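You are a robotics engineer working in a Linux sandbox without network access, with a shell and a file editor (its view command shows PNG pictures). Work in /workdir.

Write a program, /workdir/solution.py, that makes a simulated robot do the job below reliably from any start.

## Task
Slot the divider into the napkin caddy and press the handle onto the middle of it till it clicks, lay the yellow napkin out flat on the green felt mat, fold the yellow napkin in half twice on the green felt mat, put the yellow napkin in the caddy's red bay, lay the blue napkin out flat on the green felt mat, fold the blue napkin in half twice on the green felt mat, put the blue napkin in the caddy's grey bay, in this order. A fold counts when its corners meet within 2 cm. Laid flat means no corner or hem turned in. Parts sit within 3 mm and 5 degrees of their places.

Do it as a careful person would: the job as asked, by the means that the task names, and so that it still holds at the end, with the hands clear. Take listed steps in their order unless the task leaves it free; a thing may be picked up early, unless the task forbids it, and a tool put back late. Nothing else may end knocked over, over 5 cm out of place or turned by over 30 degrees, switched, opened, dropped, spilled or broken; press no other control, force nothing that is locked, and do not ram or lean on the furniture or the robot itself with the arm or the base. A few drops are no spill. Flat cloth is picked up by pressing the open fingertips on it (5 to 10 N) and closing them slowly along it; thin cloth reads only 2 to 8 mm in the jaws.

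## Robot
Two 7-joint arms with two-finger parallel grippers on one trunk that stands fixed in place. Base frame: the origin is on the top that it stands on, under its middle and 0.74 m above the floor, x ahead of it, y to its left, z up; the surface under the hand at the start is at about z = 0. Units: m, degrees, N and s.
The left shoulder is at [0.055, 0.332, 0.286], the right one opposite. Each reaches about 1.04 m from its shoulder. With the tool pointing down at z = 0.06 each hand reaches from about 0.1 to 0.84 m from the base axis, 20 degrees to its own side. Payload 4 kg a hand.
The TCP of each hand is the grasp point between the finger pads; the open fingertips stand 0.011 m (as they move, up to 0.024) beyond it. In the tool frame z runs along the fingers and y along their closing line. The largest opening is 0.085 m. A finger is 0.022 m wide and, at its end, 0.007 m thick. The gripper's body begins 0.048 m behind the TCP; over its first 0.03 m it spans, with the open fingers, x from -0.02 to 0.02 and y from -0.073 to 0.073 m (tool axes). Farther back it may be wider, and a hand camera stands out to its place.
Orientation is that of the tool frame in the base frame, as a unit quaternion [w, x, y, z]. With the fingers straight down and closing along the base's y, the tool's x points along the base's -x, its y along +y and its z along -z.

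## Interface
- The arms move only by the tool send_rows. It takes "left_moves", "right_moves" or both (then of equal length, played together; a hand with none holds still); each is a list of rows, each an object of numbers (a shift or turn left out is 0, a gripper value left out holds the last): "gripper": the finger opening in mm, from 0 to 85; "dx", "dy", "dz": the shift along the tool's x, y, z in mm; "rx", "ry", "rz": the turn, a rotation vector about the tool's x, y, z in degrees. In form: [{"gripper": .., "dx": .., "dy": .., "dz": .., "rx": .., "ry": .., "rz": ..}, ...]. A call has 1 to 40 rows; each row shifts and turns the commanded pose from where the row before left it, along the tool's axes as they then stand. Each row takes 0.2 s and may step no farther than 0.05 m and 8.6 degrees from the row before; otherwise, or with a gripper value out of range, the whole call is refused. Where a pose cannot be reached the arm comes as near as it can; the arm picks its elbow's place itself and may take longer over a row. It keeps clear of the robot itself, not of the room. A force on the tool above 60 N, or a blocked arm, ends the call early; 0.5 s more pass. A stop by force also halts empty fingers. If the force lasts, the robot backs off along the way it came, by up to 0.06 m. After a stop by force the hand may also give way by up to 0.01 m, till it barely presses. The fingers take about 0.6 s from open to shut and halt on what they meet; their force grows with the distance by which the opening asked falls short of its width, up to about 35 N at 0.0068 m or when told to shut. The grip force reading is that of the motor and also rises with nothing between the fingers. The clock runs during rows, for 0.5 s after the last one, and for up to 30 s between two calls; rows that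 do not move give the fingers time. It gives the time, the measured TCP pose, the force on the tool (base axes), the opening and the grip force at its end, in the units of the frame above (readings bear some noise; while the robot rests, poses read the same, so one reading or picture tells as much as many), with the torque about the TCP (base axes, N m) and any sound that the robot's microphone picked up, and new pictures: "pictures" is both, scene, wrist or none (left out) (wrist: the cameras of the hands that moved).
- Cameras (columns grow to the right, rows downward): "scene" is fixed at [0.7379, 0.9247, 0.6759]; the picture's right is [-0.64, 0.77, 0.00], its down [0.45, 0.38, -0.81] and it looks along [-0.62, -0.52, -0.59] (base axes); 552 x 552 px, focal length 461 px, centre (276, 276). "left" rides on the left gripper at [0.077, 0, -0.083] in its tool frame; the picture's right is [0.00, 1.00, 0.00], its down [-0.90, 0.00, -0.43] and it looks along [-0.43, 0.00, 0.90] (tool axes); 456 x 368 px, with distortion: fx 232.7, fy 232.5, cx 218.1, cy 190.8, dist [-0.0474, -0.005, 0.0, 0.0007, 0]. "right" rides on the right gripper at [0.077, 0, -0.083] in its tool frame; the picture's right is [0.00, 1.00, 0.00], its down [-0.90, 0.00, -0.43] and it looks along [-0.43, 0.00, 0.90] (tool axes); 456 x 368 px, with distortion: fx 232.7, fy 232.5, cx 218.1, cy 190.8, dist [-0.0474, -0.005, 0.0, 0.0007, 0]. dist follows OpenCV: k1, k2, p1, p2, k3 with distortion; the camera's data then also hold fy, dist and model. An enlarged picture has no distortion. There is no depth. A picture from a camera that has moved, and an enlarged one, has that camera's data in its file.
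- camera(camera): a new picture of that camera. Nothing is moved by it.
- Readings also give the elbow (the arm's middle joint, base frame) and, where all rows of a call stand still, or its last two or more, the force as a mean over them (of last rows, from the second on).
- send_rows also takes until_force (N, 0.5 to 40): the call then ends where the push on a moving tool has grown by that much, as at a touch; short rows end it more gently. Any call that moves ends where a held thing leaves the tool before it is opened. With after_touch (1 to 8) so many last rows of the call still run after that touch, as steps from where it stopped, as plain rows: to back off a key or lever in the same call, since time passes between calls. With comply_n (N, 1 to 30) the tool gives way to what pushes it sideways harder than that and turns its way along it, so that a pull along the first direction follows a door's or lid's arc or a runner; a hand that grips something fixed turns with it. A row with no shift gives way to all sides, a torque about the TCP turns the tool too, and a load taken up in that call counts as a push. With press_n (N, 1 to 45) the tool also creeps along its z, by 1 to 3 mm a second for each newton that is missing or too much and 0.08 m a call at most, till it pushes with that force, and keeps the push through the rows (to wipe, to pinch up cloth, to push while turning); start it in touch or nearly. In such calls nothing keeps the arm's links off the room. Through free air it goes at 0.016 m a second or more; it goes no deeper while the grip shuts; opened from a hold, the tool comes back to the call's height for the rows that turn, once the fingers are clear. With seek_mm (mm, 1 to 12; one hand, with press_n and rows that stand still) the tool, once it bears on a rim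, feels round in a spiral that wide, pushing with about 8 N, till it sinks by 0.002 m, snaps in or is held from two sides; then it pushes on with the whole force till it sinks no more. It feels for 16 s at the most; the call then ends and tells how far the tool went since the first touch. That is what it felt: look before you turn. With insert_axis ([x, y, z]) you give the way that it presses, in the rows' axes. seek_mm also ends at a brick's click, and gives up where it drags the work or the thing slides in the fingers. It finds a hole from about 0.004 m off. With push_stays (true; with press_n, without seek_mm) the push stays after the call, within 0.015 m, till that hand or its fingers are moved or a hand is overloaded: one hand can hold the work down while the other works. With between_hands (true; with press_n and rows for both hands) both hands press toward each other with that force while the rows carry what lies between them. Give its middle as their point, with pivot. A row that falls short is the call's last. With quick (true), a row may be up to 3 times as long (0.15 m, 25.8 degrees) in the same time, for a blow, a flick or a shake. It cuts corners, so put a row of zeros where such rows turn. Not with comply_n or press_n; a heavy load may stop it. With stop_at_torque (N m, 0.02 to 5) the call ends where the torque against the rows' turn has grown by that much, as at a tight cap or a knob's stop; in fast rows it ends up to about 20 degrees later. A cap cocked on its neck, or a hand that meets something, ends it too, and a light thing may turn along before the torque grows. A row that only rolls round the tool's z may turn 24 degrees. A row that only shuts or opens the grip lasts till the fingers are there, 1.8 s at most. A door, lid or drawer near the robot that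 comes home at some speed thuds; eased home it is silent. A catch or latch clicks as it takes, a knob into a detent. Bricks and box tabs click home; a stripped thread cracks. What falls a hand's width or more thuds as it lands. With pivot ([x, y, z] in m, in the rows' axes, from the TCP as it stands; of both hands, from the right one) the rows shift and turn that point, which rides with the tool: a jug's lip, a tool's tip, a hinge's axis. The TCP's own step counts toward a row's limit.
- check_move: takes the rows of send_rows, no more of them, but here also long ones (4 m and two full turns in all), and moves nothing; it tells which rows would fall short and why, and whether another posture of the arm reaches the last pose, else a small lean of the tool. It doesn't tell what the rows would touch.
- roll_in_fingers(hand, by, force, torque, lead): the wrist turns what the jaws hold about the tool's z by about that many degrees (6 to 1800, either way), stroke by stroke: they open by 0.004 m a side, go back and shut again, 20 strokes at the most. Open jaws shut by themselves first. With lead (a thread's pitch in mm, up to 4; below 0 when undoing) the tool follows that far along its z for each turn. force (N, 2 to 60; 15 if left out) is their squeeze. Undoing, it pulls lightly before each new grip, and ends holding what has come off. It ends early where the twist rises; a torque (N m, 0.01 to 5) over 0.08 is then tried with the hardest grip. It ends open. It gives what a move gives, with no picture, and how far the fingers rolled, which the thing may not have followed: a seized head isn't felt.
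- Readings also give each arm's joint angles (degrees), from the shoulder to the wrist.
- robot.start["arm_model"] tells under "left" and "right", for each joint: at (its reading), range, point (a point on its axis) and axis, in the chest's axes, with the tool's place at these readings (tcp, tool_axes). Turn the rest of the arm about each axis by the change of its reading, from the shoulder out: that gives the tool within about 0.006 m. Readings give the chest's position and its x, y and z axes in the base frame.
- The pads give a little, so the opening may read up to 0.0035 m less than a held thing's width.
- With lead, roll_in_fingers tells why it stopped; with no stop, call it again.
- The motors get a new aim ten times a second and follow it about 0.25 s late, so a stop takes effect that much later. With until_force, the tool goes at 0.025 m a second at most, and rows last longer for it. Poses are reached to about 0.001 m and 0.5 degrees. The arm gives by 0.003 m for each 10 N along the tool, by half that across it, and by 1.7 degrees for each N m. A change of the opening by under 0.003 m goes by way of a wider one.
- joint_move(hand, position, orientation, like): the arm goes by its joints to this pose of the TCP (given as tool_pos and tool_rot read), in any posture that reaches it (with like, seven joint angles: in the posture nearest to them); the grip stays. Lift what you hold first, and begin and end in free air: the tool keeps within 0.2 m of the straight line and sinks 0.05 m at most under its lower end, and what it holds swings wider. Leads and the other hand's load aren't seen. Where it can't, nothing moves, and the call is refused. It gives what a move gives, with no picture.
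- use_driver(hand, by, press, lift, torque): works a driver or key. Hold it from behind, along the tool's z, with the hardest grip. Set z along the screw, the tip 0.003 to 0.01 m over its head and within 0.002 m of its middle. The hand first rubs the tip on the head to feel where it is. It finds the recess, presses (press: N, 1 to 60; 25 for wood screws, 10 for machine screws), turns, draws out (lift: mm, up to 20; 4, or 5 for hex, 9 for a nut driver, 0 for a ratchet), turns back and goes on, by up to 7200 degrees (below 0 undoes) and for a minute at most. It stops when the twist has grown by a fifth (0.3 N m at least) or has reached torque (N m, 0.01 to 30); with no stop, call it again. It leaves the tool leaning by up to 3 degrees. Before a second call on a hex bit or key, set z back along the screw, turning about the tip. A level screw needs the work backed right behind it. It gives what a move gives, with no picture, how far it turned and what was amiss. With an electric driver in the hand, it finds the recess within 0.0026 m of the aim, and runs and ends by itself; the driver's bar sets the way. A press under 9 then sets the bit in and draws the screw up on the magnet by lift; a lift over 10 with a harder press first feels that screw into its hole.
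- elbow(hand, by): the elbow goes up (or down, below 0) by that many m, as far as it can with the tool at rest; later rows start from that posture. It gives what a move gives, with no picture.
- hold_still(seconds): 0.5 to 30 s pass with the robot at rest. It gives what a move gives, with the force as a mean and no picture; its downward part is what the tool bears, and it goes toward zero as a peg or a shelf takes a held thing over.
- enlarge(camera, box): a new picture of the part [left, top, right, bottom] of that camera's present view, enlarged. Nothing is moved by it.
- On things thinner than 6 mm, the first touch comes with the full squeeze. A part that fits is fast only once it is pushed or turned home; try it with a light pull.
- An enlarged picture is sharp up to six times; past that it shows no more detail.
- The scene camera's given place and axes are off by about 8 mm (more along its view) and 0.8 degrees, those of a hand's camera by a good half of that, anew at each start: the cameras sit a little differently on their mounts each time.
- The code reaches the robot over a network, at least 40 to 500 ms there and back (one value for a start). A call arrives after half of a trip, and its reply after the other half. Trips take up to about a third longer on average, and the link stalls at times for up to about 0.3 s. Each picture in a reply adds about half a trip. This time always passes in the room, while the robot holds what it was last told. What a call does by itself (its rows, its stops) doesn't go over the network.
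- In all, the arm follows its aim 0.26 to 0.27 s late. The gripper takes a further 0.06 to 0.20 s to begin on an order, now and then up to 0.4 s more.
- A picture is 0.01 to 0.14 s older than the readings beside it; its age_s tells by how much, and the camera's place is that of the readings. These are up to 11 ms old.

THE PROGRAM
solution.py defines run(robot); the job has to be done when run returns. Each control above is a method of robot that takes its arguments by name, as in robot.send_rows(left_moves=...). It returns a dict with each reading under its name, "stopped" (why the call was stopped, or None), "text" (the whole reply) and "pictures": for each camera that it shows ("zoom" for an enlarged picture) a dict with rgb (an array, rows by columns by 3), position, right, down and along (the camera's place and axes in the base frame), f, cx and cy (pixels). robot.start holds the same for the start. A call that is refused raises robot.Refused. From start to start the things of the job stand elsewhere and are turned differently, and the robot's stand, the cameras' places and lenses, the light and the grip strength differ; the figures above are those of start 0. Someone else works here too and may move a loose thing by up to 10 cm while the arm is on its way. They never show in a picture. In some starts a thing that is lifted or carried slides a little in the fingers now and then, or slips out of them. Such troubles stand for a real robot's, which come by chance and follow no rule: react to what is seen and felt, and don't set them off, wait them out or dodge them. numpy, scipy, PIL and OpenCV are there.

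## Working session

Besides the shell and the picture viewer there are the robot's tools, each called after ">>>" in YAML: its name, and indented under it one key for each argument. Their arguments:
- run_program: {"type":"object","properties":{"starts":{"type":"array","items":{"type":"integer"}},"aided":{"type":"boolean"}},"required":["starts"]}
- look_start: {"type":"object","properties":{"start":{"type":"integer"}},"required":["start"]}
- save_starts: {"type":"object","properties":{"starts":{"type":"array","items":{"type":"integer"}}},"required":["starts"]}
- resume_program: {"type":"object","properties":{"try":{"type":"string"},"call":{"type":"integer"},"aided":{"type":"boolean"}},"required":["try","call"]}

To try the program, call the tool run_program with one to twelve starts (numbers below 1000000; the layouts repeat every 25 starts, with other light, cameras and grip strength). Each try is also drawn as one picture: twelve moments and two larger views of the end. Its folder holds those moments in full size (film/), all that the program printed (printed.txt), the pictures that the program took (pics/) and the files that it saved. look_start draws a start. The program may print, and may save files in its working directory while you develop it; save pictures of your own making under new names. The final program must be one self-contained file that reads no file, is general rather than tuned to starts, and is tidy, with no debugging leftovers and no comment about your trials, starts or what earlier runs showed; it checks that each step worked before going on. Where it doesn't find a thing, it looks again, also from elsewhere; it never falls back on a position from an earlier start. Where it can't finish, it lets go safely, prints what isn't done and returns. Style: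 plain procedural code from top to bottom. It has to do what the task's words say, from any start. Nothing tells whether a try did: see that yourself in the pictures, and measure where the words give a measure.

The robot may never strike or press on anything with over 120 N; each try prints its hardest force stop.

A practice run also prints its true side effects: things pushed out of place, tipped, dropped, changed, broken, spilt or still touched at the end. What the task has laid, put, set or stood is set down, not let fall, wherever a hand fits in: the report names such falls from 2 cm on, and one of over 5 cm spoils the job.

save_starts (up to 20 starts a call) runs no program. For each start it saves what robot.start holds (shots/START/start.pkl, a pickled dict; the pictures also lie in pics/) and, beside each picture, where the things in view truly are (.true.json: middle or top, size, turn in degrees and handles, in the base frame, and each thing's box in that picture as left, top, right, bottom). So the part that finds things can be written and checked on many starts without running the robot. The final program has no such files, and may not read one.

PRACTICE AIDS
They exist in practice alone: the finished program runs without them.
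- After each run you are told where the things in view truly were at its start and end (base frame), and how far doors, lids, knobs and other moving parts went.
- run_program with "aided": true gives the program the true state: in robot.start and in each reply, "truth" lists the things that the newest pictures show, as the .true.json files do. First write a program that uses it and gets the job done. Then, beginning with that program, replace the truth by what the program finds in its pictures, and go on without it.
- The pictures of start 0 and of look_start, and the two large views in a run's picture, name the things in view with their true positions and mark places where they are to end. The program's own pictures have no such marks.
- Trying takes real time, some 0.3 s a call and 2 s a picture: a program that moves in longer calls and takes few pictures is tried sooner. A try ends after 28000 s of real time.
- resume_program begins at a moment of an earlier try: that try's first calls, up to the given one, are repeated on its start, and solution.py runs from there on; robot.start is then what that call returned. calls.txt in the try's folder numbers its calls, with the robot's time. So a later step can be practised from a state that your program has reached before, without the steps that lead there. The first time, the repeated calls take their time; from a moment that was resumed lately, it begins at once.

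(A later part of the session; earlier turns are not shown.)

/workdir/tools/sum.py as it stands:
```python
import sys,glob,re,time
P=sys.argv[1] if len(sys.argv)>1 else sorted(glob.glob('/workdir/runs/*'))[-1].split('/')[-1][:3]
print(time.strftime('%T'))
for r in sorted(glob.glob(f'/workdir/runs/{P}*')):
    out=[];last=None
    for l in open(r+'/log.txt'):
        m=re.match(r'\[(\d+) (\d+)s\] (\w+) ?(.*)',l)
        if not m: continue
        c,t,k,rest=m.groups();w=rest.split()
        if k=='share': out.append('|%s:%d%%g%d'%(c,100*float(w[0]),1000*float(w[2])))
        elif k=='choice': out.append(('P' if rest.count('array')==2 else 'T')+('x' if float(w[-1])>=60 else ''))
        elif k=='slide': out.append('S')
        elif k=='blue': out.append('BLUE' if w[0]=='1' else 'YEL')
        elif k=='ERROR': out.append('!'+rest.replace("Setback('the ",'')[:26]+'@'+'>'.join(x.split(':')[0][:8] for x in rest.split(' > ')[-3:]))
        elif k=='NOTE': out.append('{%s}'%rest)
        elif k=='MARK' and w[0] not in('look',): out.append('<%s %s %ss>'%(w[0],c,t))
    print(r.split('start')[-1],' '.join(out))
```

>>> run_program:
  starts: [1100,1101,1112,1105,1109,1110,1111,1116,1119,1102,1114,1121]
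  aided: true

```text
start 1100: the program ran to its end; ended at 471 s after 190 calls; force stops 4, the hardest at 77 N; side effects: none; picture: runs/094_start1100/film.png
truly, at the start (base frame, m): napkin caddy middle [0.174, 0.669, 0.02], turned -87.0 degrees; caddy divider middle [0.259, 0.673, 0.044], turned -87.0 degrees; caddy handle middle [0.084, 0.664, 0.017], turned -77.0 degrees; yellow napkin middle [0.369, 0.111, 0.013], its own corners [[0.335, 0.021, 0.001], [0.419, 0.082, 0.001], [0.322, 0.215, 0.004], [0.301, 0.093, 0.001]], 34% lying open; green felt mat top [0.25, 0.375, 0.003], turned 90.0 degrees; caddy's red bay top [0.084, 0.664, 0.006], turned -87.0 degrees; blue napkin middle [0.113, 0.09, 0.017], its own corners [[0.11, 0.062, 0.001], [0.029, 0.131, 0.016], [0.061, 0.197, 0.007], [0.239, 0.081, 0.001]], 37% lying open; caddy's grey bay top [0.265, 0.674, 0.006], turned -87.0 degrees; teal sock middle [0.27, -0.11, 0.004], its own corners (two of the hem, then the upper outer ends) [[0.413, -0.142, 0.005], [0.276, -0.044, 0.005], [0.119, -0.122, 0.006], [0.147, -0.172, 0.007]], the middle of its top edge [0.299, -0.114, 0.001], 100% lying open; teal sock middle [0.27, -0.215, 0.004], its own corners (two of the hem, then the upper outer ends) [[0.413, -0.247, 0.005], [0.276, -0.149, 0.005], [0.119, -0.227, 0.006], [0.147, -0.277, 0.007]], the middle of its top edge [0.299, -0.219, 0.001], 100% lying open
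truly, at the end (base frame, m): napkin caddy middle [0.286, 0.427, 0.023], turned -122.0 degrees; caddy divider middle [0.34, 0.404, 0.047], turned -125.0 degrees; caddy handle middle [0.288, 0.509, 0.02], turned 154.0 degrees; yellow napkin middle [0.304, 0.56, 0.025], its own corners [[0.313, 0.6, 0.001], [0.395, 0.57, 0.009], [0.281, 0.526, 0.012], [0.251, 0.639, 0.001]], 20% lying open; caddy's red bay top [0.209, 0.475, 0.009], turned -122.0 degrees; blue napkin middle [0.326, 0.394, 0.047], its own corners [[0.257, 0.367, 0.01], [0.439, 0.48, 0.044], [0.457, 0.438, 0.043], [0.302, 0.283, 0.004]], 39% lying open; caddy's grey bay top [0.363, 0.379, 0.009], turned -122.0 degrees; teal sock middle [0.27, -0.11, 0.004], its own corners (two of the hem, then the upper outer ends) [[0.413, -0.142, 0.005], [0.276, -0.044, 0.005], [0.119, -0.122, 0.006], [0.147, -0.172, 0.007]], the middle of its top edge [0.299, -0.114, 0.001], 100% lying open; teal sock middle [0.27, -0.215, 0.004], its own corners (two of the hem, then the upper outer ends) [[0.413, -0.247, 0.005], [0.276, -0.149, 0.005], [0.119, -0.227, 0.006], [0.147, -0.277, 0.007]], the middle of its top edge [0.299, -0.219, 0.001], 100% lying open
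Setback: stopped in row 16 (left hand): the held thing left the tool; the commanded pose is now the measured one
Setback: stopped in row 23 (left hand): the force on the tool passed its limit at 63 N (the readings are from after the stop); the commanded pose is now the measured one
Setback: stopped in row 9 (left hand): the force on the tool passed its limit at 77 N (the readings are from after the stop); the commanded pose is now the measured one
Setback: stopped in row 9 (left hand): the force on the tool passed its limit at 69 N (the readings are from after the stop); the commanded pose is now the measured one
Setback: stopped in row 22 (left hand): the force on the tool passed its limit at 74 N (the readings are from after the stop); the commanded pose is now the measured one
Setback: the left hand fell short of its aim

start 1101: the program ran to its end; ended at 476 s after 178 calls; force stops 0; side effects: none; picture: runs/094_start1101/film.png
truly, at the start (base frame, m): napkin caddy middle [0.131, 0.664, 0.02], turned -84.0 degrees; caddy divider middle [0.215, 0.674, 0.044], turned -84.0 degrees; caddy handle middle [0.041, 0.655, 0.017], turned -74.0 degrees; yellow napkin middle [0.398, 0.154, 0.018], its own corners [[0.379, 0.054, 0.001], [0.441, 0.123, 0.001], [0.346, 0.256, 0.007], [0.353, 0.126, 0.001]], 31% lying open; green felt mat top [0.25, 0.375, 0.003], turned 90.0 degrees; caddy's red bay top [0.041, 0.654, 0.006], turned -84.0 degrees; blue napkin middle [0.13, 0.07, 0.017], its own corners [[0.137, 0.017, 0.001], [0.049, 0.093, 0.01], [0.035, 0.152, 0.002], [0.24, 0.125, 0.001]], 39% lying open; caddy's grey bay top [0.221, 0.674, 0.006], turned -84.0 degrees; teal sock middle [0.27, -0.11, 0.004], its own corners (two of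 the hem, then the upper outer ends) [[0.413, -0.142, 0.005], [0.276, -0.044, 0.005], [0.119, -0.122, 0.006], [0.147, -0.172, 0.007]], the middle of its top edge [0.299, -0.114, 0.001], 100% lying open; teal sock middle [0.27, -0.215, 0.004], its own corners (two of the hem, then the upper outer ends) [[0.413, -0.247, 0.005], [0.276, -0.149, 0.005], [0.119, -0.227, 0.006], [0.147, -0.277, 0.007]], the middle of its top edge [0.299, -0.219, 0.001], 100% lying open
truly, at the end (base frame, m): napkin caddy middle [0.131, 0.664, 0.02], turned -84.0 degrees; caddy divider middle [0.215, 0.674, 0.044], turned -84.0 degrees; caddy handle middle [0.041, 0.655, 0.017], turned -74.0 degrees; yellow napkin middle [-0.004, 0.634, 0.038], its own corners [[0.009, 0.587, 0.011], [0.047, 0.673, 0.013], [-0.032, 0.658, 0.007], [-0.033, 0.628, 0.007]], 22% lying open; green felt mat top [0.25, 0.375, 0.003], turned 90.0 degrees; caddy's red bay top [0.041, 0.654, 0.006], turned -84.0 degrees; blue napkin middle [0.266, 0.378, 0.004], its own corners [[0.131, 0.512, 0.009], [0.404, 0.508, 0.004], [0.403, 0.238, 0.004], [0.127, 0.241, 0.008]], 100% lying open; caddy's grey bay top [0.221, 0.674, 0.006], turned -84.0 degrees; teal sock middle [0.27, -0.11, 0.004], its own corners (two of the hem, then the upper outer ends) [[0.413, -0.142, 0.005], [0.276, -0.044, 0.005], [0.119, -0.122, 0.006], [0.147, -0.172, 0.007]], the middle of its top edge [0.299, -0.114, 0.001], 100% lying open; teal sock middle [0.27, -0.215, 0.004], its own corners (two of the hem, then the upper outer ends) [[0.413, -0.247, 0.005], [0.276, -0.149, 0.005], [0.119, -0.227, 0.006], [0.147, -0.277, 0.007]], the middle of its top edge [0.299, -0.219, 0.001], 100% lying open

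start 1112: the program ran to its end; ended at 60 s after 27 calls; force stops 0; side effects: none; picture: runs/094_start1112/film.png
truly, at the start (base frame, m): napkin caddy middle [0.124, 0.73, 0.02], turned -82.0 degrees; caddy divider middle [0.208, 0.742, 0.044], turned -82.0 degrees; caddy handle middle [0.034, 0.718, 0.017], turned -72.0 degrees; yellow napkin middle [0.323, 0.159, 0.018], its own corners [[0.341, 0.05, 0.006], [0.364, 0.141, 0.001], [0.237, 0.251, 0.004], [0.269, 0.116, 0.001]], 27% lying open; green felt mat top [0.2, 0.425, 0.003], turned 90.0 degrees; caddy's red bay top [0.034, 0.718, 0.006], turned -82.0 degrees; blue napkin middle [0.039, 0.126, 0.015], its own corners [[0.047, 0.109, 0.004], [-0.054, 0.132, 0.023], [-0.053, 0.214, 0.001], [0.138, 0.17, 0.001]], 37% lying open; caddy's grey bay top [0.213, 0.743, 0.006], turned -82.0 degrees; teal sock middle [0.22, -0.06, 0.004], its own corners (two of the hem, then the upper outer ends) [[0.363, -0.092, 0.005], [0.226, 0.006, 0.005], [0.069, -0.072, 0.006], [0.097, -0.122, 0.007]], the middle of its top edge [0.249, -0.064, 0.001], 100% lying open; teal sock middle [0.22, -0.165, 0.004], its own corners (two of the hem, then the upper outer ends) [[0.363, -0.197, 0.005], [0.226, -0.099, 0.005], [0.069, -0.177, 0.006], [0.097, -0.227, 0.007]], the middle of its top edge [0.249, -0.169, 0.001], 100% lying open
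truly, at the end (base frame, m): napkin caddy middle [0.124, 0.73, 0.02], turned -82.0 degrees; caddy divider middle [0.208, 0.742, 0.044], turned -82.0 degrees; caddy handle middle [0.033, 0.717, 0.017], turned -71.0 degrees; yellow napkin middle [0.323, 0.159, 0.018], its own corners [[0.341, 0.05, 0.006], [0.364, 0.141, 0.001], [0.237, 0.251, 0.004], [0.269, 0.116, 0.001]], 27% lying open; green felt mat top [0.2, 0.425, 0.003], turned 90.0 degrees; caddy's red bay top [0.034, 0.718, 0.006], turned -82.0 degrees; blue napkin middle [0.039, 0.126, 0.015], its own corners [[0.047, 0.109, 0.004], [-0.054, 0.132, 0.023], [-0.053, 0.214, 0.001], [0.138, 0.17, 0.001]], 37% lying open; caddy's grey bay top [0.213, 0.743, 0.006], turned -82.0 degrees; teal sock middle [0.22, -0.06, 0.004], its own corners (two of the hem, then the upper outer ends) [[0.363, -0.092, 0.005], [0.226, 0.006, 0.005], [0.069, -0.072, 0.006], [0.097, -0.122, 0.007]], the middle of its top edge [0.249, -0.064, 0.001], 100% lying open; teal sock middle [0.22, -0.165, 0.004], its own corners (two of the hem, then the upper outer ends) [[0.363, -0.197, 0.005], [0.226, -0.099, 0.005], [0.069, -0.177, 0.006], [0.097, -0.227, 0.007]], the middle of its top edge [0.249, -0.169, 0.001], 100% lying open

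start 1105: the program ran to its end; ended at 474 s after 165 calls; force stops 0; side effects: none; picture: runs/094_start1105/film.png
truly, at the start (base frame, m): napkin caddy middle [0.213, 0.721, 0.02], turned 91.0 degrees; caddy divider middle [0.128, 0.719, 0.044], turned 91.0 degrees; caddy handle middle [0.303, 0.722, 0.017], turned 101.0 degrees; yellow napkin middle [0.325, 0.15, 0.016], its own corners [[0.305, 0.053, 0.001], [0.35, 0.122, 0.001], [0.27, 0.259, 0.005], [0.267, 0.125, 0.001]], 30% lying open; green felt mat top [0.2, 0.425, 0.003], turned 90.0 degrees; caddy's red bay top [0.304, 0.722, 0.006], turned 91.0 degrees; blue napkin middle [0.069, 0.118, 0.018], its own corners [[0.088, 0.096, 0.01], [-0.014, 0.076, 0.029], [-0.027, 0.206, 0.001], [0.171, 0.178, 0.001]], 37% lying open; caddy's grey bay top [0.122, 0.719, 0.006], turned 91.0 degrees; teal sock middle [0.22, -0.06, 0.004], its own corners (two of the hem, then the upper outer ends) [[0.363, -0.092, 0.005], [0.226, 0.006, 0.005], [0.069, -0.072, 0.006], [0.097, -0.122, 0.007]], the middle of its top edge [0.249, -0.064, 0.001], 100% lying open; teal sock middle [0.22, -0.165, 0.004], its own corners (two of the hem, then the upper outer ends) [[0.363, -0.197, 0.005], [0.226, -0.099, 0.005], [0.069, -0.177, 0.006], [0.097, -0.227, 0.007]], the middle of its top edge [0.249, -0.169, 0.001], 100% lying open
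truly, at the end (base frame, m): napkin caddy middle [0.213, 0.721, 0.02], turned 91.0 degrees; caddy divider middle [0.128, 0.719, 0.044], turned 91.0 degrees; caddy handle middle [0.303, 0.724, 0.017], turned 101.0 degrees; yellow napkin middle [0.349, 0.735, 0.046], its own corners [[0.375, 0.71, 0.007], [0.398, 0.758, 0.001], [0.331, 0.738, 0.007], [0.301, 0.722, 0.029]], 19% lying open; green felt mat top [0.2, 0.425, 0.003], turned 90.0 degrees; caddy's red bay top [0.304, 0.722, 0.006], turned 91.0 degrees; blue napkin middle [0.198, 0.403, 0.01], its own corners [[0.244, 0.223, 0.001], [0.26, 0.488, 0.007], [0.184, 0.533, 0.006], [0.316, 0.417, 0.004]], 46% lying open; teal sock middle [0.22, -0.06, 0.004], its own corners (two of the hem, then the upper outer ends) [[0.363, -0.092, 0.005], [0.226, 0.006, 0.005], [0.069, -0.072, 0.006], [0.097, -0.122, 0.007]], the middle of its top edge [0.249, -0.064, 0.001], 100% lying open; teal sock middle [0.22, -0.165, 0.004], its own corners (two of the hem, then the upper outer ends) [[0.363, -0.197, 0.005], [0.226, -0.099, 0.005], [0.069, -0.177, 0.006], [0.097, -0.227, 0.007]], the middle of its top edge [0.249, -0.169, 0.001], 100% lying open
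Setback: stopped in row 7 (left hand): the held thing left the tool; the commanded pose is now the measured one

start 1109: the program ran to its end; ended at 487 s after 171 calls; force stops 0; side effects: none; picture: runs/094_start1109/film.png
truly, at the start (base frame, m): napkin caddy middle [0.144, 0.731, 0.02], turned 91.0 degrees; caddy divider middle [0.059, 0.729, 0.044], turned 91.0 degrees; caddy handle middle [0.234, 0.733, 0.017], turned 101.0 degrees; yellow napkin middle [0.332, 0.2, 0.017], its own corners [[0.347, 0.098, 0.001], [0.402, 0.176, 0.001], [0.246, 0.298, 0.006], [0.27, 0.15, 0.001]], 28% lying open; green felt mat top [0.2, 0.425, 0.003], turned 90.0 degrees; caddy's red bay top [0.235, 0.733, 0.006], turned 91.0 degrees; blue napkin middle [0.082, 0.12, 0.016], its own corners [[0.096, 0.099, 0.004], [-0.004, 0.131, 0.008], [0.003, 0.216, 0.001], [0.193, 0.161, 0.001]], 37% lying open; caddy's grey bay top [0.054, 0.729, 0.006], turned 91.0 degrees; teal sock middle [0.22, -0.06, 0.004], its own corners (two of the hem, then the upper outer ends) [[0.363, -0.092, 0.005], [0.226, 0.006, 0.005], [0.069, -0.072, 0.006], [0.097, -0.122, 0.007]], the middle of its top edge [0.249, -0.064, 0.001], 100% lying open; teal sock middle [0.22, -0.165, 0.004], its own corners (two of the hem, then the upper outer ends) [[0.363, -0.197, 0.005], [0.226, -0.099, 0.005], [0.069, -0.177, 0.006], [0.097, -0.227, 0.007]], the middle of its top edge [0.249, -0.169, 0.001], 100% lying open
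truly, at the end (base frame, m): napkin caddy middle [0.144, 0.731, 0.02], turned 91.0 degrees; caddy divider middle [0.059, 0.729, 0.044], turned 91.0 degrees; yellow napkin middle [0.276, 0.731, 0.042], its own corners [[0.281, 0.713, 0.024], [0.299, 0.751, 0.007], [0.249, 0.743, 0.012], [0.216, 0.708, 0.007]], 24% lying open; green felt mat top [0.2, 0.425, 0.003], turned 90.0 degrees; blue napkin middle [0.17, 0.378, 0.011], its own corners [[0.203, 0.264, 0.011], [0.213, 0.24, 0.011], [0.246, 0.497, 0.011], [0.14, 0.428, 0.012]], 37% lying open; caddy's grey bay top [0.054, 0.729, 0.006], turned 91.0 degrees; teal sock middle [0.22, -0.06, 0.004], its own corners (two of the hem, then the upper outer ends) [[0.363, -0.092, 0.005], [0.226, 0.006, 0.005], [0.069, -0.072, 0.006], [0.097, -0.122, 0.007]], the middle of its top edge [0.249, -0.064, 0.001], 100% lying open; teal sock middle [0.22, -0.165, 0.004], its own corners (two of the hem, then the upper outer ends) [[0.363, -0.197, 0.005], [0.226, -0.099, 0.005], [0.069, -0.177, 0.006], [0.097, -0.227, 0.007]], the middle of its top edge [0.249, -0.169, 0.001], 100% lying open

start 1110: the program ran to its end; ended at 493 s after 174 calls; force stops 0; side effects: none; picture: runs/094_start1110/film.png
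truly, at the start (base frame, m): napkin caddy middle [0.098, 0.705, 0.02], turned 87.0 degrees; caddy divider middle [0.014, 0.709, 0.044], turned 87.0 degrees; caddy handle middle [0.188, 0.7, 0.017], turned 97.0 degrees; yellow napkin middle [0.37, 0.168, 0.017], its own corners [[0.353, 0.068, 0.001], [0.415, 0.13, 0.001], [0.318, 0.276, 0.007], [0.304, 0.157, 0.001]], 30% lying open; green felt mat top [0.2, 0.425, 0.003], turned 90.0 degrees; caddy's red bay top [0.189, 0.7, 0.006], turned 87.0 degrees; blue napkin middle [0.054, 0.138, 0.017], its own corners [[0.043, 0.101, 0.004], [-0.028, 0.18, 0.005], [0.016, 0.257, 0.004], [0.159, 0.144, 0.001]], 35% lying open; caddy's grey bay top [0.008, 0.71, 0.006], turned 87.0 degrees; teal sock middle [0.22, -0.06, 0.004], its own corners (two of the hem, then the upper outer ends) [[0.363, -0.092, 0.005], [0.226, 0.006, 0.005], [0.069, -0.072, 0.006], [0.097, -0.122, 0.007]], the middle of its top edge [0.249, -0.064, 0.001], 100% lying open; teal sock middle [0.22, -0.165, 0.004], its own corners (two of the hem, then the upper outer ends) [[0.363, -0.197, 0.005], [0.226, -0.099, 0.005], [0.069, -0.177, 0.006], [0.097, -0.227, 0.007]], the middle of its top edge [0.249, -0.169, 0.001], 100% lying open
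truly, at the end (base frame, m): napkin caddy middle [0.098, 0.705, 0.02], turned 87.0 degrees; caddy divider middle [0.014, 0.709, 0.044], turned 87.0 degrees; caddy handle middle [0.187, 0.701, 0.017], turned 98.0 degrees; yellow napkin middle [0.233, 0.699, 0.042], its own corners [[0.226, 0.644, 0.007], [0.274, 0.713, 0.042], [0.186, 0.677, 0.032], [0.136, 0.671, 0.018]], 21% lying open; green felt mat top [0.2, 0.425, 0.003], turned 90.0 degrees; caddy's red bay top [0.189, 0.7, 0.006], turned 87.0 degrees; blue napkin middle [0.183, 0.382, 0.008], its own corners [[0.244, 0.508, 0.01], [0.225, 0.495, 0.005], [0.229, 0.269, 0.01], [0.243, 0.244, 0.004]], 46% lying open; caddy's grey bay top [0.008, 0.71, 0.006], turned 87.0 degrees; teal sock middle [0.22, -0.06, 0.004], its own corners (two of the hem, then the upper outer ends) [[0.363, -0.092, 0.005], [0.226, 0.006, 0.005], [0.069, -0.072, 0.006], [0.097, -0.122, 0.007]], the middle of its top edge [0.249, -0.064, 0.001], 100% lying open; teal sock middle [0.22, -0.165, 0.004], its own corners (two of the hem, then the upper outer ends) [[0.363, -0.197, 0.005], [0.226, -0.099, 0.005], [0.069, -0.177, 0.006], [0.097, -0.227, 0.007]], the middle of its top edge [0.249, -0.169, 0.001], 100% lying open
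Setback: stopped in row 4 (right hand): the held thing left the tool; the commanded pose is now the measured one

start 1111: the program ran to its end; ended at 1681 s after 466 calls; force stops 2, the hardest at 62 N; side effects: none; picture: runs/094_start1111/film.png
truly, at the start (base frame, m): napkin caddy middle [0.173, 0.718, 0.02], turned 89.0 degrees; caddy divider middle [0.088, 0.719, 0.044], turned 89.0 degrees; caddy handle middle [0.263, 0.717, 0.017], turned 99.0 degrees; yellow napkin middle [0.334, 0.181, 0.016], its own corners [[0.375, 0.086, 0.001], [0.403, 0.187, 0.001], [0.222, 0.253, 0.007], [0.315, 0.1, 0.001]], 32% lying open; green felt mat top [0.2, 0.425, 0.003], turned 90.0 degrees; caddy's red bay top [0.264, 0.717, 0.006], turned 89.0 degrees; blue napkin middle [0.049, 0.144, 0.017], its own corners [[0.051, 0.111, 0.003], [-0.05, 0.148, 0.029], [0.002, 0.274, 0.001], [0.162, 0.17, 0.001]], 39% lying open; caddy's grey bay top [0.082, 0.719, 0.006], turned 89.0 degrees; teal sock middle [0.22, -0.06, 0.004], its own corners (two of the hem, then the upper outer ends) [[0.363, -0.092, 0.005], [0.226, 0.006, 0.005], [0.069, -0.072, 0.006], [0.097, -0.122, 0.007]], the middle of its top edge [0.249, -0.064, 0.001], 100% lying open; teal sock middle [0.22, -0.165, 0.004], its own corners (two of the hem, then the upper outer ends) [[0.363, -0.197, 0.005], [0.226, -0.099, 0.005], [0.069, -0.177, 0.006], [0.097, -0.227, 0.007]], the middle of its top edge [0.249, -0.169, 0.001], 100% lying open
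truly, at the end (base frame, m): napkin caddy middle [0.158, 0.762, 0.02], turned 73.0 degrees; caddy divider middle [0.297, 0.366, 0.013], turned -101.0 degrees; yellow napkin middle [0.27, 0.73, 0.027], its own corners [[0.367, 0.69, 0.024], [0.297, 0.689, 0.007], [0.219, 0.756, 0.026], [0.262, 0.69, 0.007]], 28% lying open; green felt mat top [0.2, 0.425, 0.003], turned 90.0 degrees; caddy's red bay top [0.245, 0.736, 0.006], turned 73.0 degrees; blue napkin middle [0.29, 0.48, 0.018], its own corners [[0.33, 0.362, 0.009], [0.363, 0.433, 0.033], [0.246, 0.584, 0.004], [0.295, 0.476, 0.005]], 27% lying open; caddy's grey bay top [0.071, 0.788, 0.006], turned 73.0 degrees; teal sock middle [0.22, -0.06, 0.004], its own corners (two of the hem, then the upper outer ends) [[0.363, -0.092, 0.005], [0.226, 0.006, 0.005], [0.069, -0.072, 0.006], [0.097, -0.122, 0.007]], the middle of its top edge [0.249, -0.064, 0.001], 100% lying open; teal sock middle [0.22, -0.165, 0.004], its own corners (two of the hem, then the upper outer ends) [[0.363, -0.197, 0.005], [0.226, -0.099, 0.005], [0.069, -0.177, 0.006], [0.097, -0.227, 0.007]], the middle of its top edge [0.249, -0.169, 0.001], 100% lying open
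Setback: stopped in row 23 (left hand): the force on the tool passed its limit at 62 N (the readings are from after the stop); the commanded pose is now the measured one
Setback: stopped in row 8 (left hand): the force on the tool passed its limit at 60 N (the readings are from after the stop); the commanded pose is now the measured one
Setback: the left hand fell short of its aim
Setback: the left hand has no cloth
Setback: the left hand has no cloth
Setback: the left hand has no cloth
Setback: the left hand has no cloth
Setback: the left hand has no cloth
Setback: the left hand has no cloth
Setback: the left hand has no cloth
Setback: the left hand has no cloth
Setback: the left hand has no cloth
Setback: the left hand has no cloth
Setback: the left hand has no cloth
Setback: the left hand has no cloth
Setback: the left hand has no cloth
Setback: the left hand has no cloth
Setback: the left hand has no cloth
Setback: the left hand has no cloth
Setback: the left hand has no cloth
Setback: the left hand has no cloth
Setback: the left hand has no cloth
Setback: the left hand has no cloth
Setback: the left hand has no cloth
Setback: the left hand has no cloth
Setback: the left hand has no cloth
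Setback: the left hand has no cloth
Setback: the left hand has no cloth
Setback: the left hand has no cloth
Setback: the left hand has no cloth
Setback: the left hand has no cloth
Setback: the left hand has no cloth

start 1116: the program ran to its end; ended at 481 s after 165 calls; force stops 0; side effects: none; picture: runs/094_start1116/film.png
truly, at the start (base frame, m): napkin caddy middle [0.214, 0.732, 0.02], turned 92.0 degrees; caddy divider middle [0.129, 0.728, 0.044], turned 92.0 degrees; caddy handle middle [0.304, 0.735, 0.017], turned 102.0 degrees; yellow napkin middle [0.355, 0.188, 0.02], its own corners [[0.348, 0.092, 0.001], [0.389, 0.167, 0.001], [0.298, 0.295, 0.006], [0.302, 0.163, 0.001]], 28% lying open; green felt mat top [0.2, 0.425, 0.003], turned 90.0 degrees; caddy's red bay top [0.304, 0.735, 0.006], turned 92.0 degrees; blue napkin middle [0.05, 0.134, 0.016], its own corners [[0.041, 0.103, 0.006], [-0.016, 0.195, 0.001], [0.003, 0.248, 0.001], [0.139, 0.153, 0.001]], 36% lying open; caddy's grey bay top [0.123, 0.728, 0.006], turned 92.0 degrees; teal sock middle [0.22, -0.06, 0.004], its own corners (two of the hem, then the upper outer ends) [[0.363, -0.092, 0.005], [0.226, 0.006, 0.005], [0.069, -0.072, 0.006], [0.097, -0.122, 0.007]], the middle of its top edge [0.249, -0.064, 0.001], 100% lying open; teal sock middle [0.22, -0.165, 0.004], its own corners (two of the hem, then the upper outer ends) [[0.363, -0.197, 0.005], [0.226, -0.099, 0.005], [0.069, -0.177, 0.006], [0.097, -0.227, 0.007]], the middle of its top edge [0.249, -0.169, 0.001], 100% lying open
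truly, at the end (base frame, m): napkin caddy middle [0.214, 0.732, 0.02], turned 92.0 degrees; caddy divider middle [0.129, 0.728, 0.044], turned 92.0 degrees; caddy handle middle [0.304, 0.735, 0.017], turned 102.0 degrees; yellow napkin middle [0.344, 0.738, 0.041], its own corners [[0.355, 0.665, 0.007], [0.39, 0.756, 0.023], [0.329, 0.777, 0.016], [0.302, 0.685, 0.008]], 23% lying open; green felt mat top [0.2, 0.425, 0.003], turned 90.0 degrees; blue napkin middle [0.216, 0.37, 0.011], its own corners [[0.266, 0.365, 0.004], [0.161, 0.207, 0.008], [0.345, 0.392, 0.007], [0.218, 0.534, 0.023]], 45% lying open; teal sock middle [0.22, -0.06, 0.004], its own corners (two of the hem, then the upper outer ends) [[0.363, -0.092, 0.005], [0.226, 0.006, 0.005], [0.069, -0.072, 0.006], [0.097, -0.122, 0.007]], the middle of its top edge [0.249, -0.064, 0.001], 100% lying open; teal sock middle [0.22, -0.165, 0.004], its own corners (two of the hem, then the upper outer ends) [[0.363, -0.197, 0.005], [0.226, -0.099, 0.005], [0.069, -0.177, 0.006], [0.097, -0.227, 0.007]], the middle of its top edge [0.249, -0.169, 0.001], 100% lying open

start 1119: the program ran to its end; ended at 474 s after 157 calls; force stops 0; side effects: none; picture: runs/094_start1119/film.png
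truly, at the start (base frame, m): napkin caddy middle [0.18, 0.725, 0.02], turned 94.0 degrees; caddy divider middle [0.095, 0.72, 0.044], turned 94.0 degrees; caddy handle middle [0.27, 0.731, 0.017], turned 104.0 degrees; yellow napkin middle [0.334, 0.145, 0.018], its own corners [[0.347, 0.042, 0.001], [0.384, 0.124, 0.001], [0.259, 0.236, 0.004], [0.288, 0.112, 0.001]], 32% lying open; green felt mat top [0.2, 0.425, 0.003], turned 90.0 degrees; caddy's red bay top [0.27, 0.731, 0.006], turned 94.0 degrees; blue napkin middle [0.054, 0.13, 0.017], its own corners [[0.047, 0.086, 0.004], [-0.024, 0.167, 0.014], [-0.01, 0.245, 0.001], [0.138, 0.134, 0.002]], 36% lying open; caddy's grey bay top [0.089, 0.719, 0.006], turned 94.0 degrees; teal sock middle [0.22, -0.06, 0.004], its own corners (two of the hem, then the upper outer ends) [[0.363, -0.092, 0.005], [0.226, 0.006, 0.005], [0.069, -0.072, 0.006], [0.097, -0.122, 0.007]], the middle of its top edge [0.249, -0.064, 0.001], 100% lying open; teal sock middle [0.22, -0.165, 0.004], its own corners (two of the hem, then the upper outer ends) [[0.363, -0.197, 0.005], [0.226, -0.099, 0.005], [0.069, -0.177, 0.006], [0.097, -0.227, 0.007]], the middle of its top edge [0.249, -0.169, 0.001], 100% lying open
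truly, at the end (base frame, m): napkin caddy middle [0.18, 0.725, 0.02], turned 94.0 degrees; caddy divider middle [0.095, 0.72, 0.044], turned 94.0 degrees; caddy handle middle [0.27, 0.732, 0.017], turned 105.0 degrees; yellow napkin middle [0.308, 0.74, 0.04], its own corners [[0.297, 0.672, 0.01], [0.341, 0.732, 0.034], [0.289, 0.703, 0.023], [0.265, 0.697, 0.007]], 23% lying open; green felt mat top [0.2, 0.425, 0.003], turned 90.0 degrees; caddy's red bay top [0.27, 0.731, 0.006], turned 94.0 degrees; blue napkin middle [0.306, 0.396, 0.006], its own corners [[0.187, 0.547, 0.004], [0.436, 0.499, 0.007], [0.413, 0.249, 0.001], [0.163, 0.283, 0.004]], 90% lying open; teal sock middle [0.22, -0.06, 0.004], its own corners (two of the hem, then the upper outer ends) [[0.363, -0.092, 0.005], [0.226, 0.006, 0.005], [0.069, -0.072, 0.006], [0.097, -0.122, 0.007]], the middle of its top edge [0.249, -0.064, 0.001], 100% lying open; teal sock middle [0.22, -0.165, 0.004], its own corners (two of the hem, then the upper outer ends) [[0.363, -0.197, 0.005], [0.226, -0.099, 0.005], [0.069, -0.177, 0.006], [0.097, -0.227, 0.007]], the middle of its top edge [0.249, -0.169, 0.001], 100% lying open

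start 1102: the program ran to its end; ended at 761 s after 307 calls; force stops 8, the hardest at 69 N; side effects: none; picture: runs/094_start1102/film.png
truly, at the start (base frame, m): napkin caddy middle [0.242, 0.663, 0.02], turned 90.0 degrees; caddy divider middle [0.157, 0.663, 0.044], turned 90.0 degrees; caddy handle middle [0.332, 0.664, 0.017], turned 100.0 degrees; yellow napkin middle [0.361, 0.134, 0.015], its own corners [[0.42, 0.04, 0.001], [0.43, 0.131, 0.001], [0.247, 0.202, 0.006], [0.325, 0.079, 0.001]], 31% lying open; green felt mat top [0.25, 0.375, 0.003], turned 90.0 degrees; caddy's red bay top [0.333, 0.664, 0.006], turned 90.0 degrees; blue napkin middle [0.112, 0.113, 0.019], its own corners [[0.101, 0.076, 0.001], [0.017, 0.142, 0.028], [0.082, 0.211, 0.007], [0.158, 0.114, 0.003]], 32% lying open; caddy's grey bay top [0.152, 0.663, 0.006], turned 90.0 degrees; teal sock middle [0.27, -0.11, 0.004], its own corners (two of the hem, then the upper outer ends) [[0.413, -0.142, 0.005], [0.276, -0.044, 0.005], [0.119, -0.122, 0.006], [0.147, -0.172, 0.007]], the middle of its top edge [0.299, -0.114, 0.001], 100% lying open; teal sock middle [0.27, -0.215, 0.004], its own corners (two of the hem, then the upper outer ends) [[0.413, -0.247, 0.005], [0.276, -0.149, 0.005], [0.119, -0.227, 0.006], [0.147, -0.277, 0.007]], the middle of its top edge [0.299, -0.219, 0.001], 100% lying open
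truly, at the end (base frame, m): napkin caddy middle [0.372, 0.258, 0.023], turned 90.0 degrees; caddy divider middle [0.308, 0.313, 0.04], turned 101.0 degrees; caddy handle middle [0.502, 0.31, 0.02], turned 33.0 degrees; yellow napkin middle [0.522, 0.298, 0.042], its own corners [[0.586, 0.222, 0.009], [0.546, 0.276, 0.01], [0.486, 0.322, 0.021], [0.48, 0.276, 0.015]], 21% lying open; caddy's red bay top [0.463, 0.258, 0.009], turned 90.0 degrees; blue napkin middle [0.344, 0.429, 0.027], its own corners [[0.464, 0.407, 0.018], [0.302, 0.411, 0.088], [0.28, 0.326, 0.039], [0.398, 0.361, 0.013]], 31% lying open; caddy's grey bay top [0.281, 0.257, 0.009], turned 90.0 degrees; teal sock middle [0.27, -0.11, 0.004], its own corners (two of the hem, then the upper outer ends) [[0.413, -0.142, 0.005], [0.276, -0.044, 0.005], [0.119, -0.122, 0.006], [0.147, -0.172, 0.007]], the middle of its top edge [0.299, -0.114, 0.001], 100% lying open; teal sock middle [0.27, -0.215, 0.004], its own corners (two of the hem, then the upper outer ends) [[0.413, -0.247, 0.005], [0.276, -0.149, 0.005], [0.119, -0.227, 0.006], [0.147, -0.277, 0.007]], the middle of its top edge [0.299, -0.219, 0.001], 100% lying open
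Setback: stopped in row 22 (left hand): the force on the tool passed its limit at 67 N (the readings are from after the stop); the commanded pose is now the measured one
Setback: stopped in row 8 (left hand): the force on the tool passed its limit at 60 N (the readings are from after the stop); the commanded pose is now the measured one
Setback: stopped in row 8 (left hand): the force on the tool passed its limit at 60 N (the readings are from after the stop); the commanded pose is now the measured one
Setback: stopped in row 8 (left hand): the force on the tool passed its limit at 60 N (the readings are from after the stop); the commanded pose is now the measured one
Setback: stopped in row 8 (left hand): the force on the tool passed its limit at 60 N (the readings are from after the stop); the commanded pose is now the measured one
Setback: stopped in row 8 (left hand): the force on the tool passed its limit at 60 N (the readings are from after the stop); the commanded pose is now the measured one
Setback: stopped in row 8 (left hand): the force on the tool passed its limit at 69 N (the readings are from after the stop); the commanded pose is now the measured one
Setback: stopped in row 9 (left hand): the force on the tool passed its limit at 60 N (the readings are from after the stop); the commanded pose is now the measured one
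Setback: the left hand fell short of its aim
Setback while letting go: the left hand fell short of its aim
Setback: stopped in row 6 (left hand): the held thing left the tool; the commanded pose is now the measured one

start 1114: the program ran to its end; ended at 574 s after 216 calls; force stops 6, the hardest at 71 N; side effects: none; picture: runs/094_start1114/film.png
truly, at the start (base frame, m): napkin caddy middle [0.24, 0.678, 0.02], turned 88.0 degrees; caddy divider middle [0.155, 0.682, 0.044], turned 88.0 degrees; caddy handle middle [0.33, 0.674, 0.017], turned 98.0 degrees; yellow napkin middle [0.382, 0.142, 0.016], its own corners [[0.432, 0.046, 0.001], [0.454, 0.121, 0.001], [0.273, 0.188, 0.015], [0.352, 0.093, 0.001]], 33% lying open; green felt mat top [0.25, 0.375, 0.003], turned 90.0 degrees; caddy's red bay top [0.33, 0.674, 0.006], turned 88.0 degrees; blue napkin middle [0.139, 0.054, 0.017], its own corners [[0.152, 0.021, 0.001], [0.065, 0.094, 0.012], [0.071, 0.16, 0.001], [0.255, 0.074, 0.001]], 38% lying open; caddy's grey bay top [0.149, 0.682, 0.006], turned 88.0 degrees; teal sock middle [0.27, -0.11, 0.004], its own corners (two of the hem, then the upper outer ends) [[0.413, -0.142, 0.005], [0.276, -0.044, 0.005], [0.119, -0.122, 0.006], [0.147, -0.172, 0.007]], the middle of its top edge [0.299, -0.114, 0.001], 100% lying open; teal sock middle [0.27, -0.215, 0.004], its own corners (two of the hem, then the upper outer ends) [[0.413, -0.247, 0.005], [0.276, -0.149, 0.005], [0.119, -0.227, 0.006], [0.147, -0.277, 0.007]], the middle of its top edge [0.299, -0.219, 0.001], 100% lying open
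truly, at the end (base frame, m): napkin caddy middle [0.24, 0.678, 0.02], turned 88.0 degrees; caddy divider middle [0.18, 0.684, 0.044], turned 89.0 degrees; caddy handle middle [0.329, 0.674, 0.017], turned 96.0 degrees; yellow napkin middle [0.371, 0.676, 0.043], its own corners [[0.467, 0.663, 0.001], [0.418, 0.697, 0.033], [0.295, 0.663, 0.025], [0.38, 0.614, 0.007]], 21% lying open; green felt mat top [0.25, 0.375, 0.003], turned 90.0 degrees; caddy's red bay top [0.33, 0.674, 0.006], turned 88.0 degrees; blue napkin middle [0.28, 0.391, 0.014], its own corners [[0.325, 0.256, 0.004], [0.345, 0.323, 0.006], [0.354, 0.51, 0.014], [0.206, 0.356, 0.004]], 35% lying open; caddy's grey bay top [0.149, 0.682, 0.006], turned 88.0 degrees; teal sock middle [0.27, -0.11, 0.004], its own corners (two of the hem, then the upper outer ends) [[0.413, -0.142, 0.005], [0.276, -0.044, 0.005], [0.119, -0.122, 0.006], [0.147, -0.172, 0.007]], the middle of its top edge [0.299, -0.114, 0.001], 100% lying open; teal sock middle [0.27, -0.215, 0.004], its own corners (two of the hem, then the upper outer ends) [[0.413, -0.247, 0.005], [0.276, -0.149, 0.005], [0.119, -0.227, 0.006], [0.147, -0.277, 0.007]], the middle of its top edge [0.299, -0.219, 0.001], 100% lying open
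Setback: stopped in row 23 (left hand): the force on the tool passed its limit at 62 N (the readings are from after the stop); the commanded pose is now the measured one
Setback: stopped in row 8 (left hand): the force on the tool passed its limit at 70 N (the readings are from after the stop); the commanded pose is now the measured one
Setback: stopped in row 8 (left hand): the force on the tool passed its limit at 71 N (the readings are from after the stop); the commanded pose is now the measured one
Setback: stopped in row 8 (left hand): the force on the tool passed its limit at 70 N (the readings are from after the stop); the commanded pose is now the measured one
Setback: stopped in row 8 (left hand): the force on the tool passed its limit at 68 N (the readings are from after the stop); the commanded pose is now the measured one
Setback: stopped in row 8 (left hand): the force on the tool passed its limit at 63 N (the readings are from after the stop); the commanded pose is now the measured one

start 1121: the program did not end by itself; ended at 654 s after 265 calls; force stops 6, the hardest at 81 N; side effects: the physics blew up; yellow napkin is still touched; blue napkin is still touched; pressed on the robot itself with the arm or base; pressed on table with the arm or base; pressed on white table with the arm or base; picture: runs/094_start1121/film.png
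truly, at the start (base frame, m): napkin caddy middle [0.238, 0.724, 0.02], turned 91.0 degrees; caddy divider middle [0.153, 0.722, 0.044], turned 91.0 degrees; caddy handle middle [0.328, 0.725, 0.017], turned 101.0 degrees; yellow napkin middle [0.391, 0.218, 0.02], its own corners [[0.366, 0.123, 0.001], [0.416, 0.196, 0.001], [0.331, 0.312, 0.006], [0.36, 0.178, 0.001]], 26% lying open; green felt mat top [0.25, 0.425, 0.003], turned 90.0 degrees; caddy's red bay top [0.328, 0.725, 0.006], turned 91.0 degrees; blue napkin middle [0.153, 0.113, 0.017], its own corners [[0.162, 0.085, 0.004], [0.069, 0.114, 0.029], [0.079, 0.203, 0.001], [0.251, 0.147, 0.001]], 33% lying open; caddy's grey bay top [0.147, 0.722, 0.006], turned 91.0 degrees; teal sock middle [0.27, -0.06, 0.004], its own corners (two of the hem, then the upper outer ends) [[0.413, -0.092, 0.005], [0.276, 0.006, 0.005], [0.119, -0.072, 0.006], [0.147, -0.122, 0.007]], the middle of its top edge [0.299, -0.064, 0.001], 100% lying open; teal sock middle [0.27, -0.165, 0.004], its own corners (two of the hem, then the upper outer ends) [[0.413, -0.197, 0.005], [0.276, -0.099, 0.005], [0.119, -0.177, 0.006], [0.147, -0.227, 0.007]], the middle of its top edge [0.299, -0.169, 0.001], 100% lying open
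Setback: stopped in row 23 (left hand): the force on the tool passed its limit at 61 N (the readings are from after the stop); the commanded pose is now the measured one
Setback: stopped in row 9 (left hand): the force on the tool passed its limit at 81 N (the readings are from after the stop); the commanded pose is now the measured one
Setback: stopped in row 8 (left hand): the force on the tool passed its limit at 60 N (the readings are from after the stop); the commanded pose is now the measured one
Setback: stopped in row 9 (left hand): the force on the tool passed its limit at 69 N (the readings are from after the stop); the commanded pose is now the measured one
Setback: stopped in row 9 (left hand): the force on the tool passed its limit at 72 N (the readings are from after the stop); the commanded pose is now the measured one
Setback: stopped in row 7 (left hand): the force on the tool passed its limit at 60 N (the readings are from after the stop); the commanded pose is now the measured one
Setback: stopped in row 1: the simulation cannot go on; the commanded pose is now the measured one
```

```bash
cd /workdir; cat > tools/s.sh <<'E'
python3 /workdir/tools/sum.py $1 | sed 's/|[0-9]*:/|/g; s/!TimeoutError.*//; s/{W [^}]*}//g; s/{ov [^}]*}//g; s/{end [^}]*}//g; s/{depth [^}]*}//g; s/ ov [^}]*}/}/g'
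E
bash tools/s.sh 094; python3 tools/f5.py 094
```

```text
08:20:28
1100 |35%g176 T |39%g178 T !Setback('stopped in row 16@trail>move>play |26%g207 P |49%g162 P |90%g17 S |97%g5 {F1@110 10 16} {rect 270 132 g6 s4}    {F2@124 16} {rect 138 135 g2 s7}    {PU 29}   {H 216 0.0022} <hang 145 368s> !Setback('stopped in row 23@stow>move>play {BAY 190} {rect 96 150 g38 s10} !Setback('stopped in row 9 @touch_do>move>play {BAY 185} {rect 96 152 g37 s12} !Setback('stopped in row 9 @touch_do>move>play {BAY 176} {rect 94 148 g30 s12} !Setback('stopped in row 22@trail>move>play {BAY 250} {F2@183 250} {rect 123 261 g21 s4} {rect 123 261 g21 s21} |42%g141 P !left hand fell short of it@touch_do>move>play 
1101 |36%g160 T |43%g183 P |69%g110 P |90%g24 S |97%g11 S |98%g5 S |100%g3 {F1@116 15 26} {rect 267 137 g14 s41} |48%g145 T |45%g172 P |69%g109 P |93%g16 S |98%g10 S |98%g7 S 
1102 |30%g177 T |35%g210 P |59%g162 P {again 0.0004} |89%g24 S |97%g8 S |96%g12 S |98%g3 {F1@120 16 42} {rect 269 139 g10 s39} |49%g146 P |82%g94 P |88%g42 S |99%g11 S |98%g13 S |93%g17 S |97%g7 {F1@190 2 26} {rect 270 132 g4 s1}    {F2@205 26} {rect 139 137 g6 s10}    {PU 28}   {H 37 0.0029} <hang 226 576s> !Setback('stopped in row 22@stow>move>play {BAY 28} {rect 147 145 g18 s21} !Setback('stopped in row 8 @touch_do>move>play {BAY 31} {rect 152 130 g11 s30} !Setback('stopped in row 8 @touch_do>move>play {BAY 28} {rect 154 124 g10 s39} !Setback('stopped in row 8 @touch_do>move>play {BAY 25} {rect 154 121 g9 s36} !Setback('stopped in row 8 @touch_do>move>play {BAY 31} {rect 153 120 g14 s38} !Setback('stopped in row 8 @touch_do>move>play {BAY 31} {rect 153 116 g13 s42} !Setback('stopped in row 8 @touch_do>move>play {BAY 25} {rect 156 95 g17 s20} !Setback('stopped in row 9 @touch_do>move>play {BAY 77} {rect 112 120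 g15 s26} !left hand fell short of it@touch_do>move>play !left hand fell short of it@Setback(>clear_ha>play {BAY 70} {rect 73 182 g50 s140} !Setback('stopped in row 6 @trail>move>play {BAY 128} {rect 122 56 g11 s34} {F2@307 202} 
1105 |34%g162 T |26%g220 P |40%g130 P |44%g167 T |48%g139 P |50%g185 P {again 0.0013} |61%g90 Px P !Setback('stopped in row 7 @spread_b>move>play |20%g237 Tx T |31%g198 P 
1109 |34%g167 T {again 0.0001} |40%g178 P |53%g94 P |91%g18 S |98%g5 {F1@104 14 29} {rect 277 132 g20 s8} |47%g161 T {again 0.0002} |29%g202 P |26%g210 T |25%g208 T |29%g212 P 
1110 |33%g170 T !Setback('stopped in row 4 @trail>move>play |31%g174 T |37%g171 P |58%g171 P |94%g20 S |97%g11 S |96%g9 S |94%g15 S |96%g8 {F1@134 25 37} {rect 270 139 g10 s36} |49%g143 P |37%g201 P |38%g172 P 
1111 |37%g159 Tx Tx Tx T |46%g124 P |50%g184 P |91%g22 S |98%g5 {F1@100 3 9} {rect 270 133 g8 s5}    {F2@114 8} {rect 138 135 g4 s8}    {PU 19}   {H 60 0.0036} <hang 136 344s> !Setback('stopped in row 23@stow>move>play {BAY 41} {rect 146 136 g8 s10} !Setback('stopped in row 8 @touch_do>move>play {BAY 62} {rect 146 124 g10 s12} {again 0.0003} !left hand fell short of it@pinch>move>play {BAY 128} {rect 100 130 g22 s49} !left hand has no cloth') f@trail>pinch>check_ho {BAY 130} {rect 107 118 g37 s37} !left hand has no cloth') f@trail>pinch>check_ho {BAY 138} {rect 104 115 g29 s41} !left hand has no cloth') f@trail>pinch>check_ho {BAY 134} {rect 108 103 g29 s33} !left hand has no cloth') f@trail>pinch>check_ho {BAY 136} {rect 93 111 g20 s44} !left hand has no cloth') f@trail>pinch>check_ho {BAY 128} {rect 94 110 g23 s42} !left hand has no cloth') f@trail>pinch>check_ho {BAY 119} {rect 94 106 g22 s40} !left hand has no cloth') f@trail>pinch>check_ho {BAY 116} {rect 96 105 g24 s38} !left hand has no cloth')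 f@trail>pinch>check_ho {BAY 114} {rect 95 106 g22 s39} !left hand has no cloth') f@trail>pinch>check_ho {BAY 115} {rect 96 104 g23 s38} !left hand has no cloth') f@trail>pinch>check_ho {BAY 109} {rect 98 96 g21 s39} !left hand has no cloth') f@trail>pinch>check_ho {BAY 109} {rect 106 86 g29 s45} !left hand has no cloth') f@trail>pinch>check_ho {BAY 106} {rect 105 92 g24 s42} !left hand has no cloth') f@trail>pinch>check_ho {BAY 106} {rect 107 83 g29 s43} !left hand has no cloth') f@trail>pinch>check_ho {BAY 102} {rect 106 82 g30 s28} !left hand has no cloth') f@trail>pinch>check_ho {BAY 103} {rect 104 85 g24 s29} !left hand has no cloth') f@trail>pinch>check_ho {BAY 105} {rect 107 79 g31 s36} !left hand has no cloth') f@trail>pinch>check_ho {BAY 101} {rect 110 74 g26 s35} !left hand has no cloth') f@trail>pinch>check_ho {BAY 98} {rect 109 70 g24 s34} !left hand has no cloth') f@trail>pinch>check_ho {BAY 100} {rect 105 73 g28 s38} !left hand has no cloth') f@trail>pinch>check_ho {BAY 97} {rect 108 72 g25 s35} !left hand has no cloth') f@trail>pinch>check_ho {BAY 96} {rect 114 66 g20 s29} !left hand has no cloth') f@trail>pinch>check_ho {BAY 100} {rect 113 57 g22 s37} !left hand has no cloth') f@trail>pinch>check_ho {BAY 88} {rect 106 54 g18 s40} !left hand has no cloth') f@trail>pinch>check_ho {BAY 91} {rect 110 58 g20 s48} !left hand has no cloth') f@trail>pinch>check_ho {BAY 96} {rect 88 98 g61 s12} !left hand has no cloth') f@trail>pinch>check_ho {BAY 89} {rect 107 52 g24 s56} !left hand has no cloth') f@trail>pinch>check_ho {BAY 103} {rect 98 53 g20 s50} !left hand has no cloth') f@trail>pinch>check_ho {BAY 101} {rect 95 50 g24 s60} !left hand has no cloth') f@trail>pinch>check_ho {BAY 104} {rect 104 53 g17 s63} {F2@466 237} 
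1112 !TypeError("argument of typ@dump_yel>pinch>touch_do
1114 |35%g166 T |42%g181 P {again 0.0011} |54%g168 P |93%g17 S |97%g8 S |96%g8 S |98%g5 {F1@119 2 17} {rect 273 129 g5 s3}    {F2@134 11} {rect 140 134 g4 s8}    {PU 14}   {H 32 0.0031} <hang 155 413s> !Setback('stopped in row 23@stow>move>play {BAY 28} {rect 150 129 g11 s8} !Setback('stopped in row 8 @touch_do>move>play {BAY 26} {rect 151 128 g11 s9} !Setback('stopped in row 8 @touch_do>move>play {BAY 32} {rect 152 136 g15 s7} !Setback('stopped in row 8 @touch_do>move>play {BAY 34} {rect 150 136 g13 s3} !Setback('stopped in row 8 @touch_do>move>play {BAY 32} {rect 151 133 g13 s9} !Setback('stopped in row 8 @touch_do>move>play {BAY 35} {rect 149 135 g13 s5} {F2@205 212} {rect 111 235 g30 s63} {rect 111 235 g30 s42} |32%g204 T 
1116 |34%g177 Tx T |36%g202 T |37%g197 P |36%g183 T |25%g213 T |27%g213 P |23%g227 T |34%g188 P |55%g172 P |70%g78 Px P 
1119 |34%g171 Tx T |45%g178 P |49%g181 P |68%g100 Px P |45%g127 T |33%g216 P |37%g152 P |46%g154 P |56%g168 P 
1121 |30%g179 T |37%g180 T |36%g206 P |33%g149 P |62%g155 P |96%g15 S |98%g9 S |98%g6 S |99%g5 {F1@140 24 36} {rect 273 138 g10 s30} |50%g139 P |74%g99 P |90%g18 S |97%g6 {F1@186 10 15} {rect 271 131 g7 s5}    {F2@201 21} {rect 139 134 g2 s8}    {PU 23}   {H 25 0.0028} <hang 223 578s> !Setback('stopped in row 23@stow>move>play {BAY 25} {rect 147 141 g8 s15} !Setback('stopped in row 9 @touch_do>move>play {BAY 180} {rect 57 108 g7 s37} !Setback('stopped in row 8 @touch_do>move>play {BAY 78} {rect 88 119 g13 s28} !Setback('stopped in row 9 @touch_do>move>play {BAY 75} {rect 91 119 g13 s28} !Setback('stopped in row 9 @touch_do>move>play {BAY 74} {rect 93 120 g8 s26} !Setback('stopped in row 7 @touch_do>move>play {BAY 73} {rect 87 121 g14 s25} !Setback('stopped in row 1:@touch_do>move>play
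1114b o s-3.0 z 9 12  4  4|F1 L   8,  4 R  -2,  0|F2 11   3,  1,15   6, -4, 5   1,  2, 4|BAY 28   1, 17,38   2,  1,26  -1,  0,15
1110b e s-2.5 z 4  8  4  4|F1 L  -8, 13 R -18,-33
1102b e s-2.4 z 7  4 11 18|F1 L   1,  4 R -10,-38
1121b e s-2.1 z 6 12  4  4|F1 L  -1,  2 R  -9,-35
1101b e s-1.8 z 4  8  7  4|F1 L  -4,  4 R -23,-12
1100b o s-1.3 z 4  4  7 10|F1 L  -2, 15 R  -6,  1|F2 16  -1,  5, 8   8, -9, 8   5,  3, 4|BAY 190 126,141,30  21, 29, 1  21, 39, 1
1121b o s 0.4 z 4  9 18  9|F1 L  -5, 14 R  -9,  6|F2 21   1,  5,14  10,-10,19   9,  7, 6|BAY 25   3,  6,40   7, -1,48   0,  4,24
1111b e s 0.9 z 4  4 11  5|F1 L   1,  9 R  -1,  1|F2  8  -3,  1,11  -2, -5,10   0,  0, 4|BAY 41   1, 11,35   1,  9,34 -11,-29,34
1109b e s 1.3 z 4  3  2  4|F1 L  -8,  9 R -14, 13
1102b o s 1.8 z17  8  4  4|F1 L   1, 15 R  -2,  1|F2 26 -10, -1,24   8,-13, 8   4, -1, 4|BAY 28  -5,  7,60   8, -5,48  -5,  1,32
```

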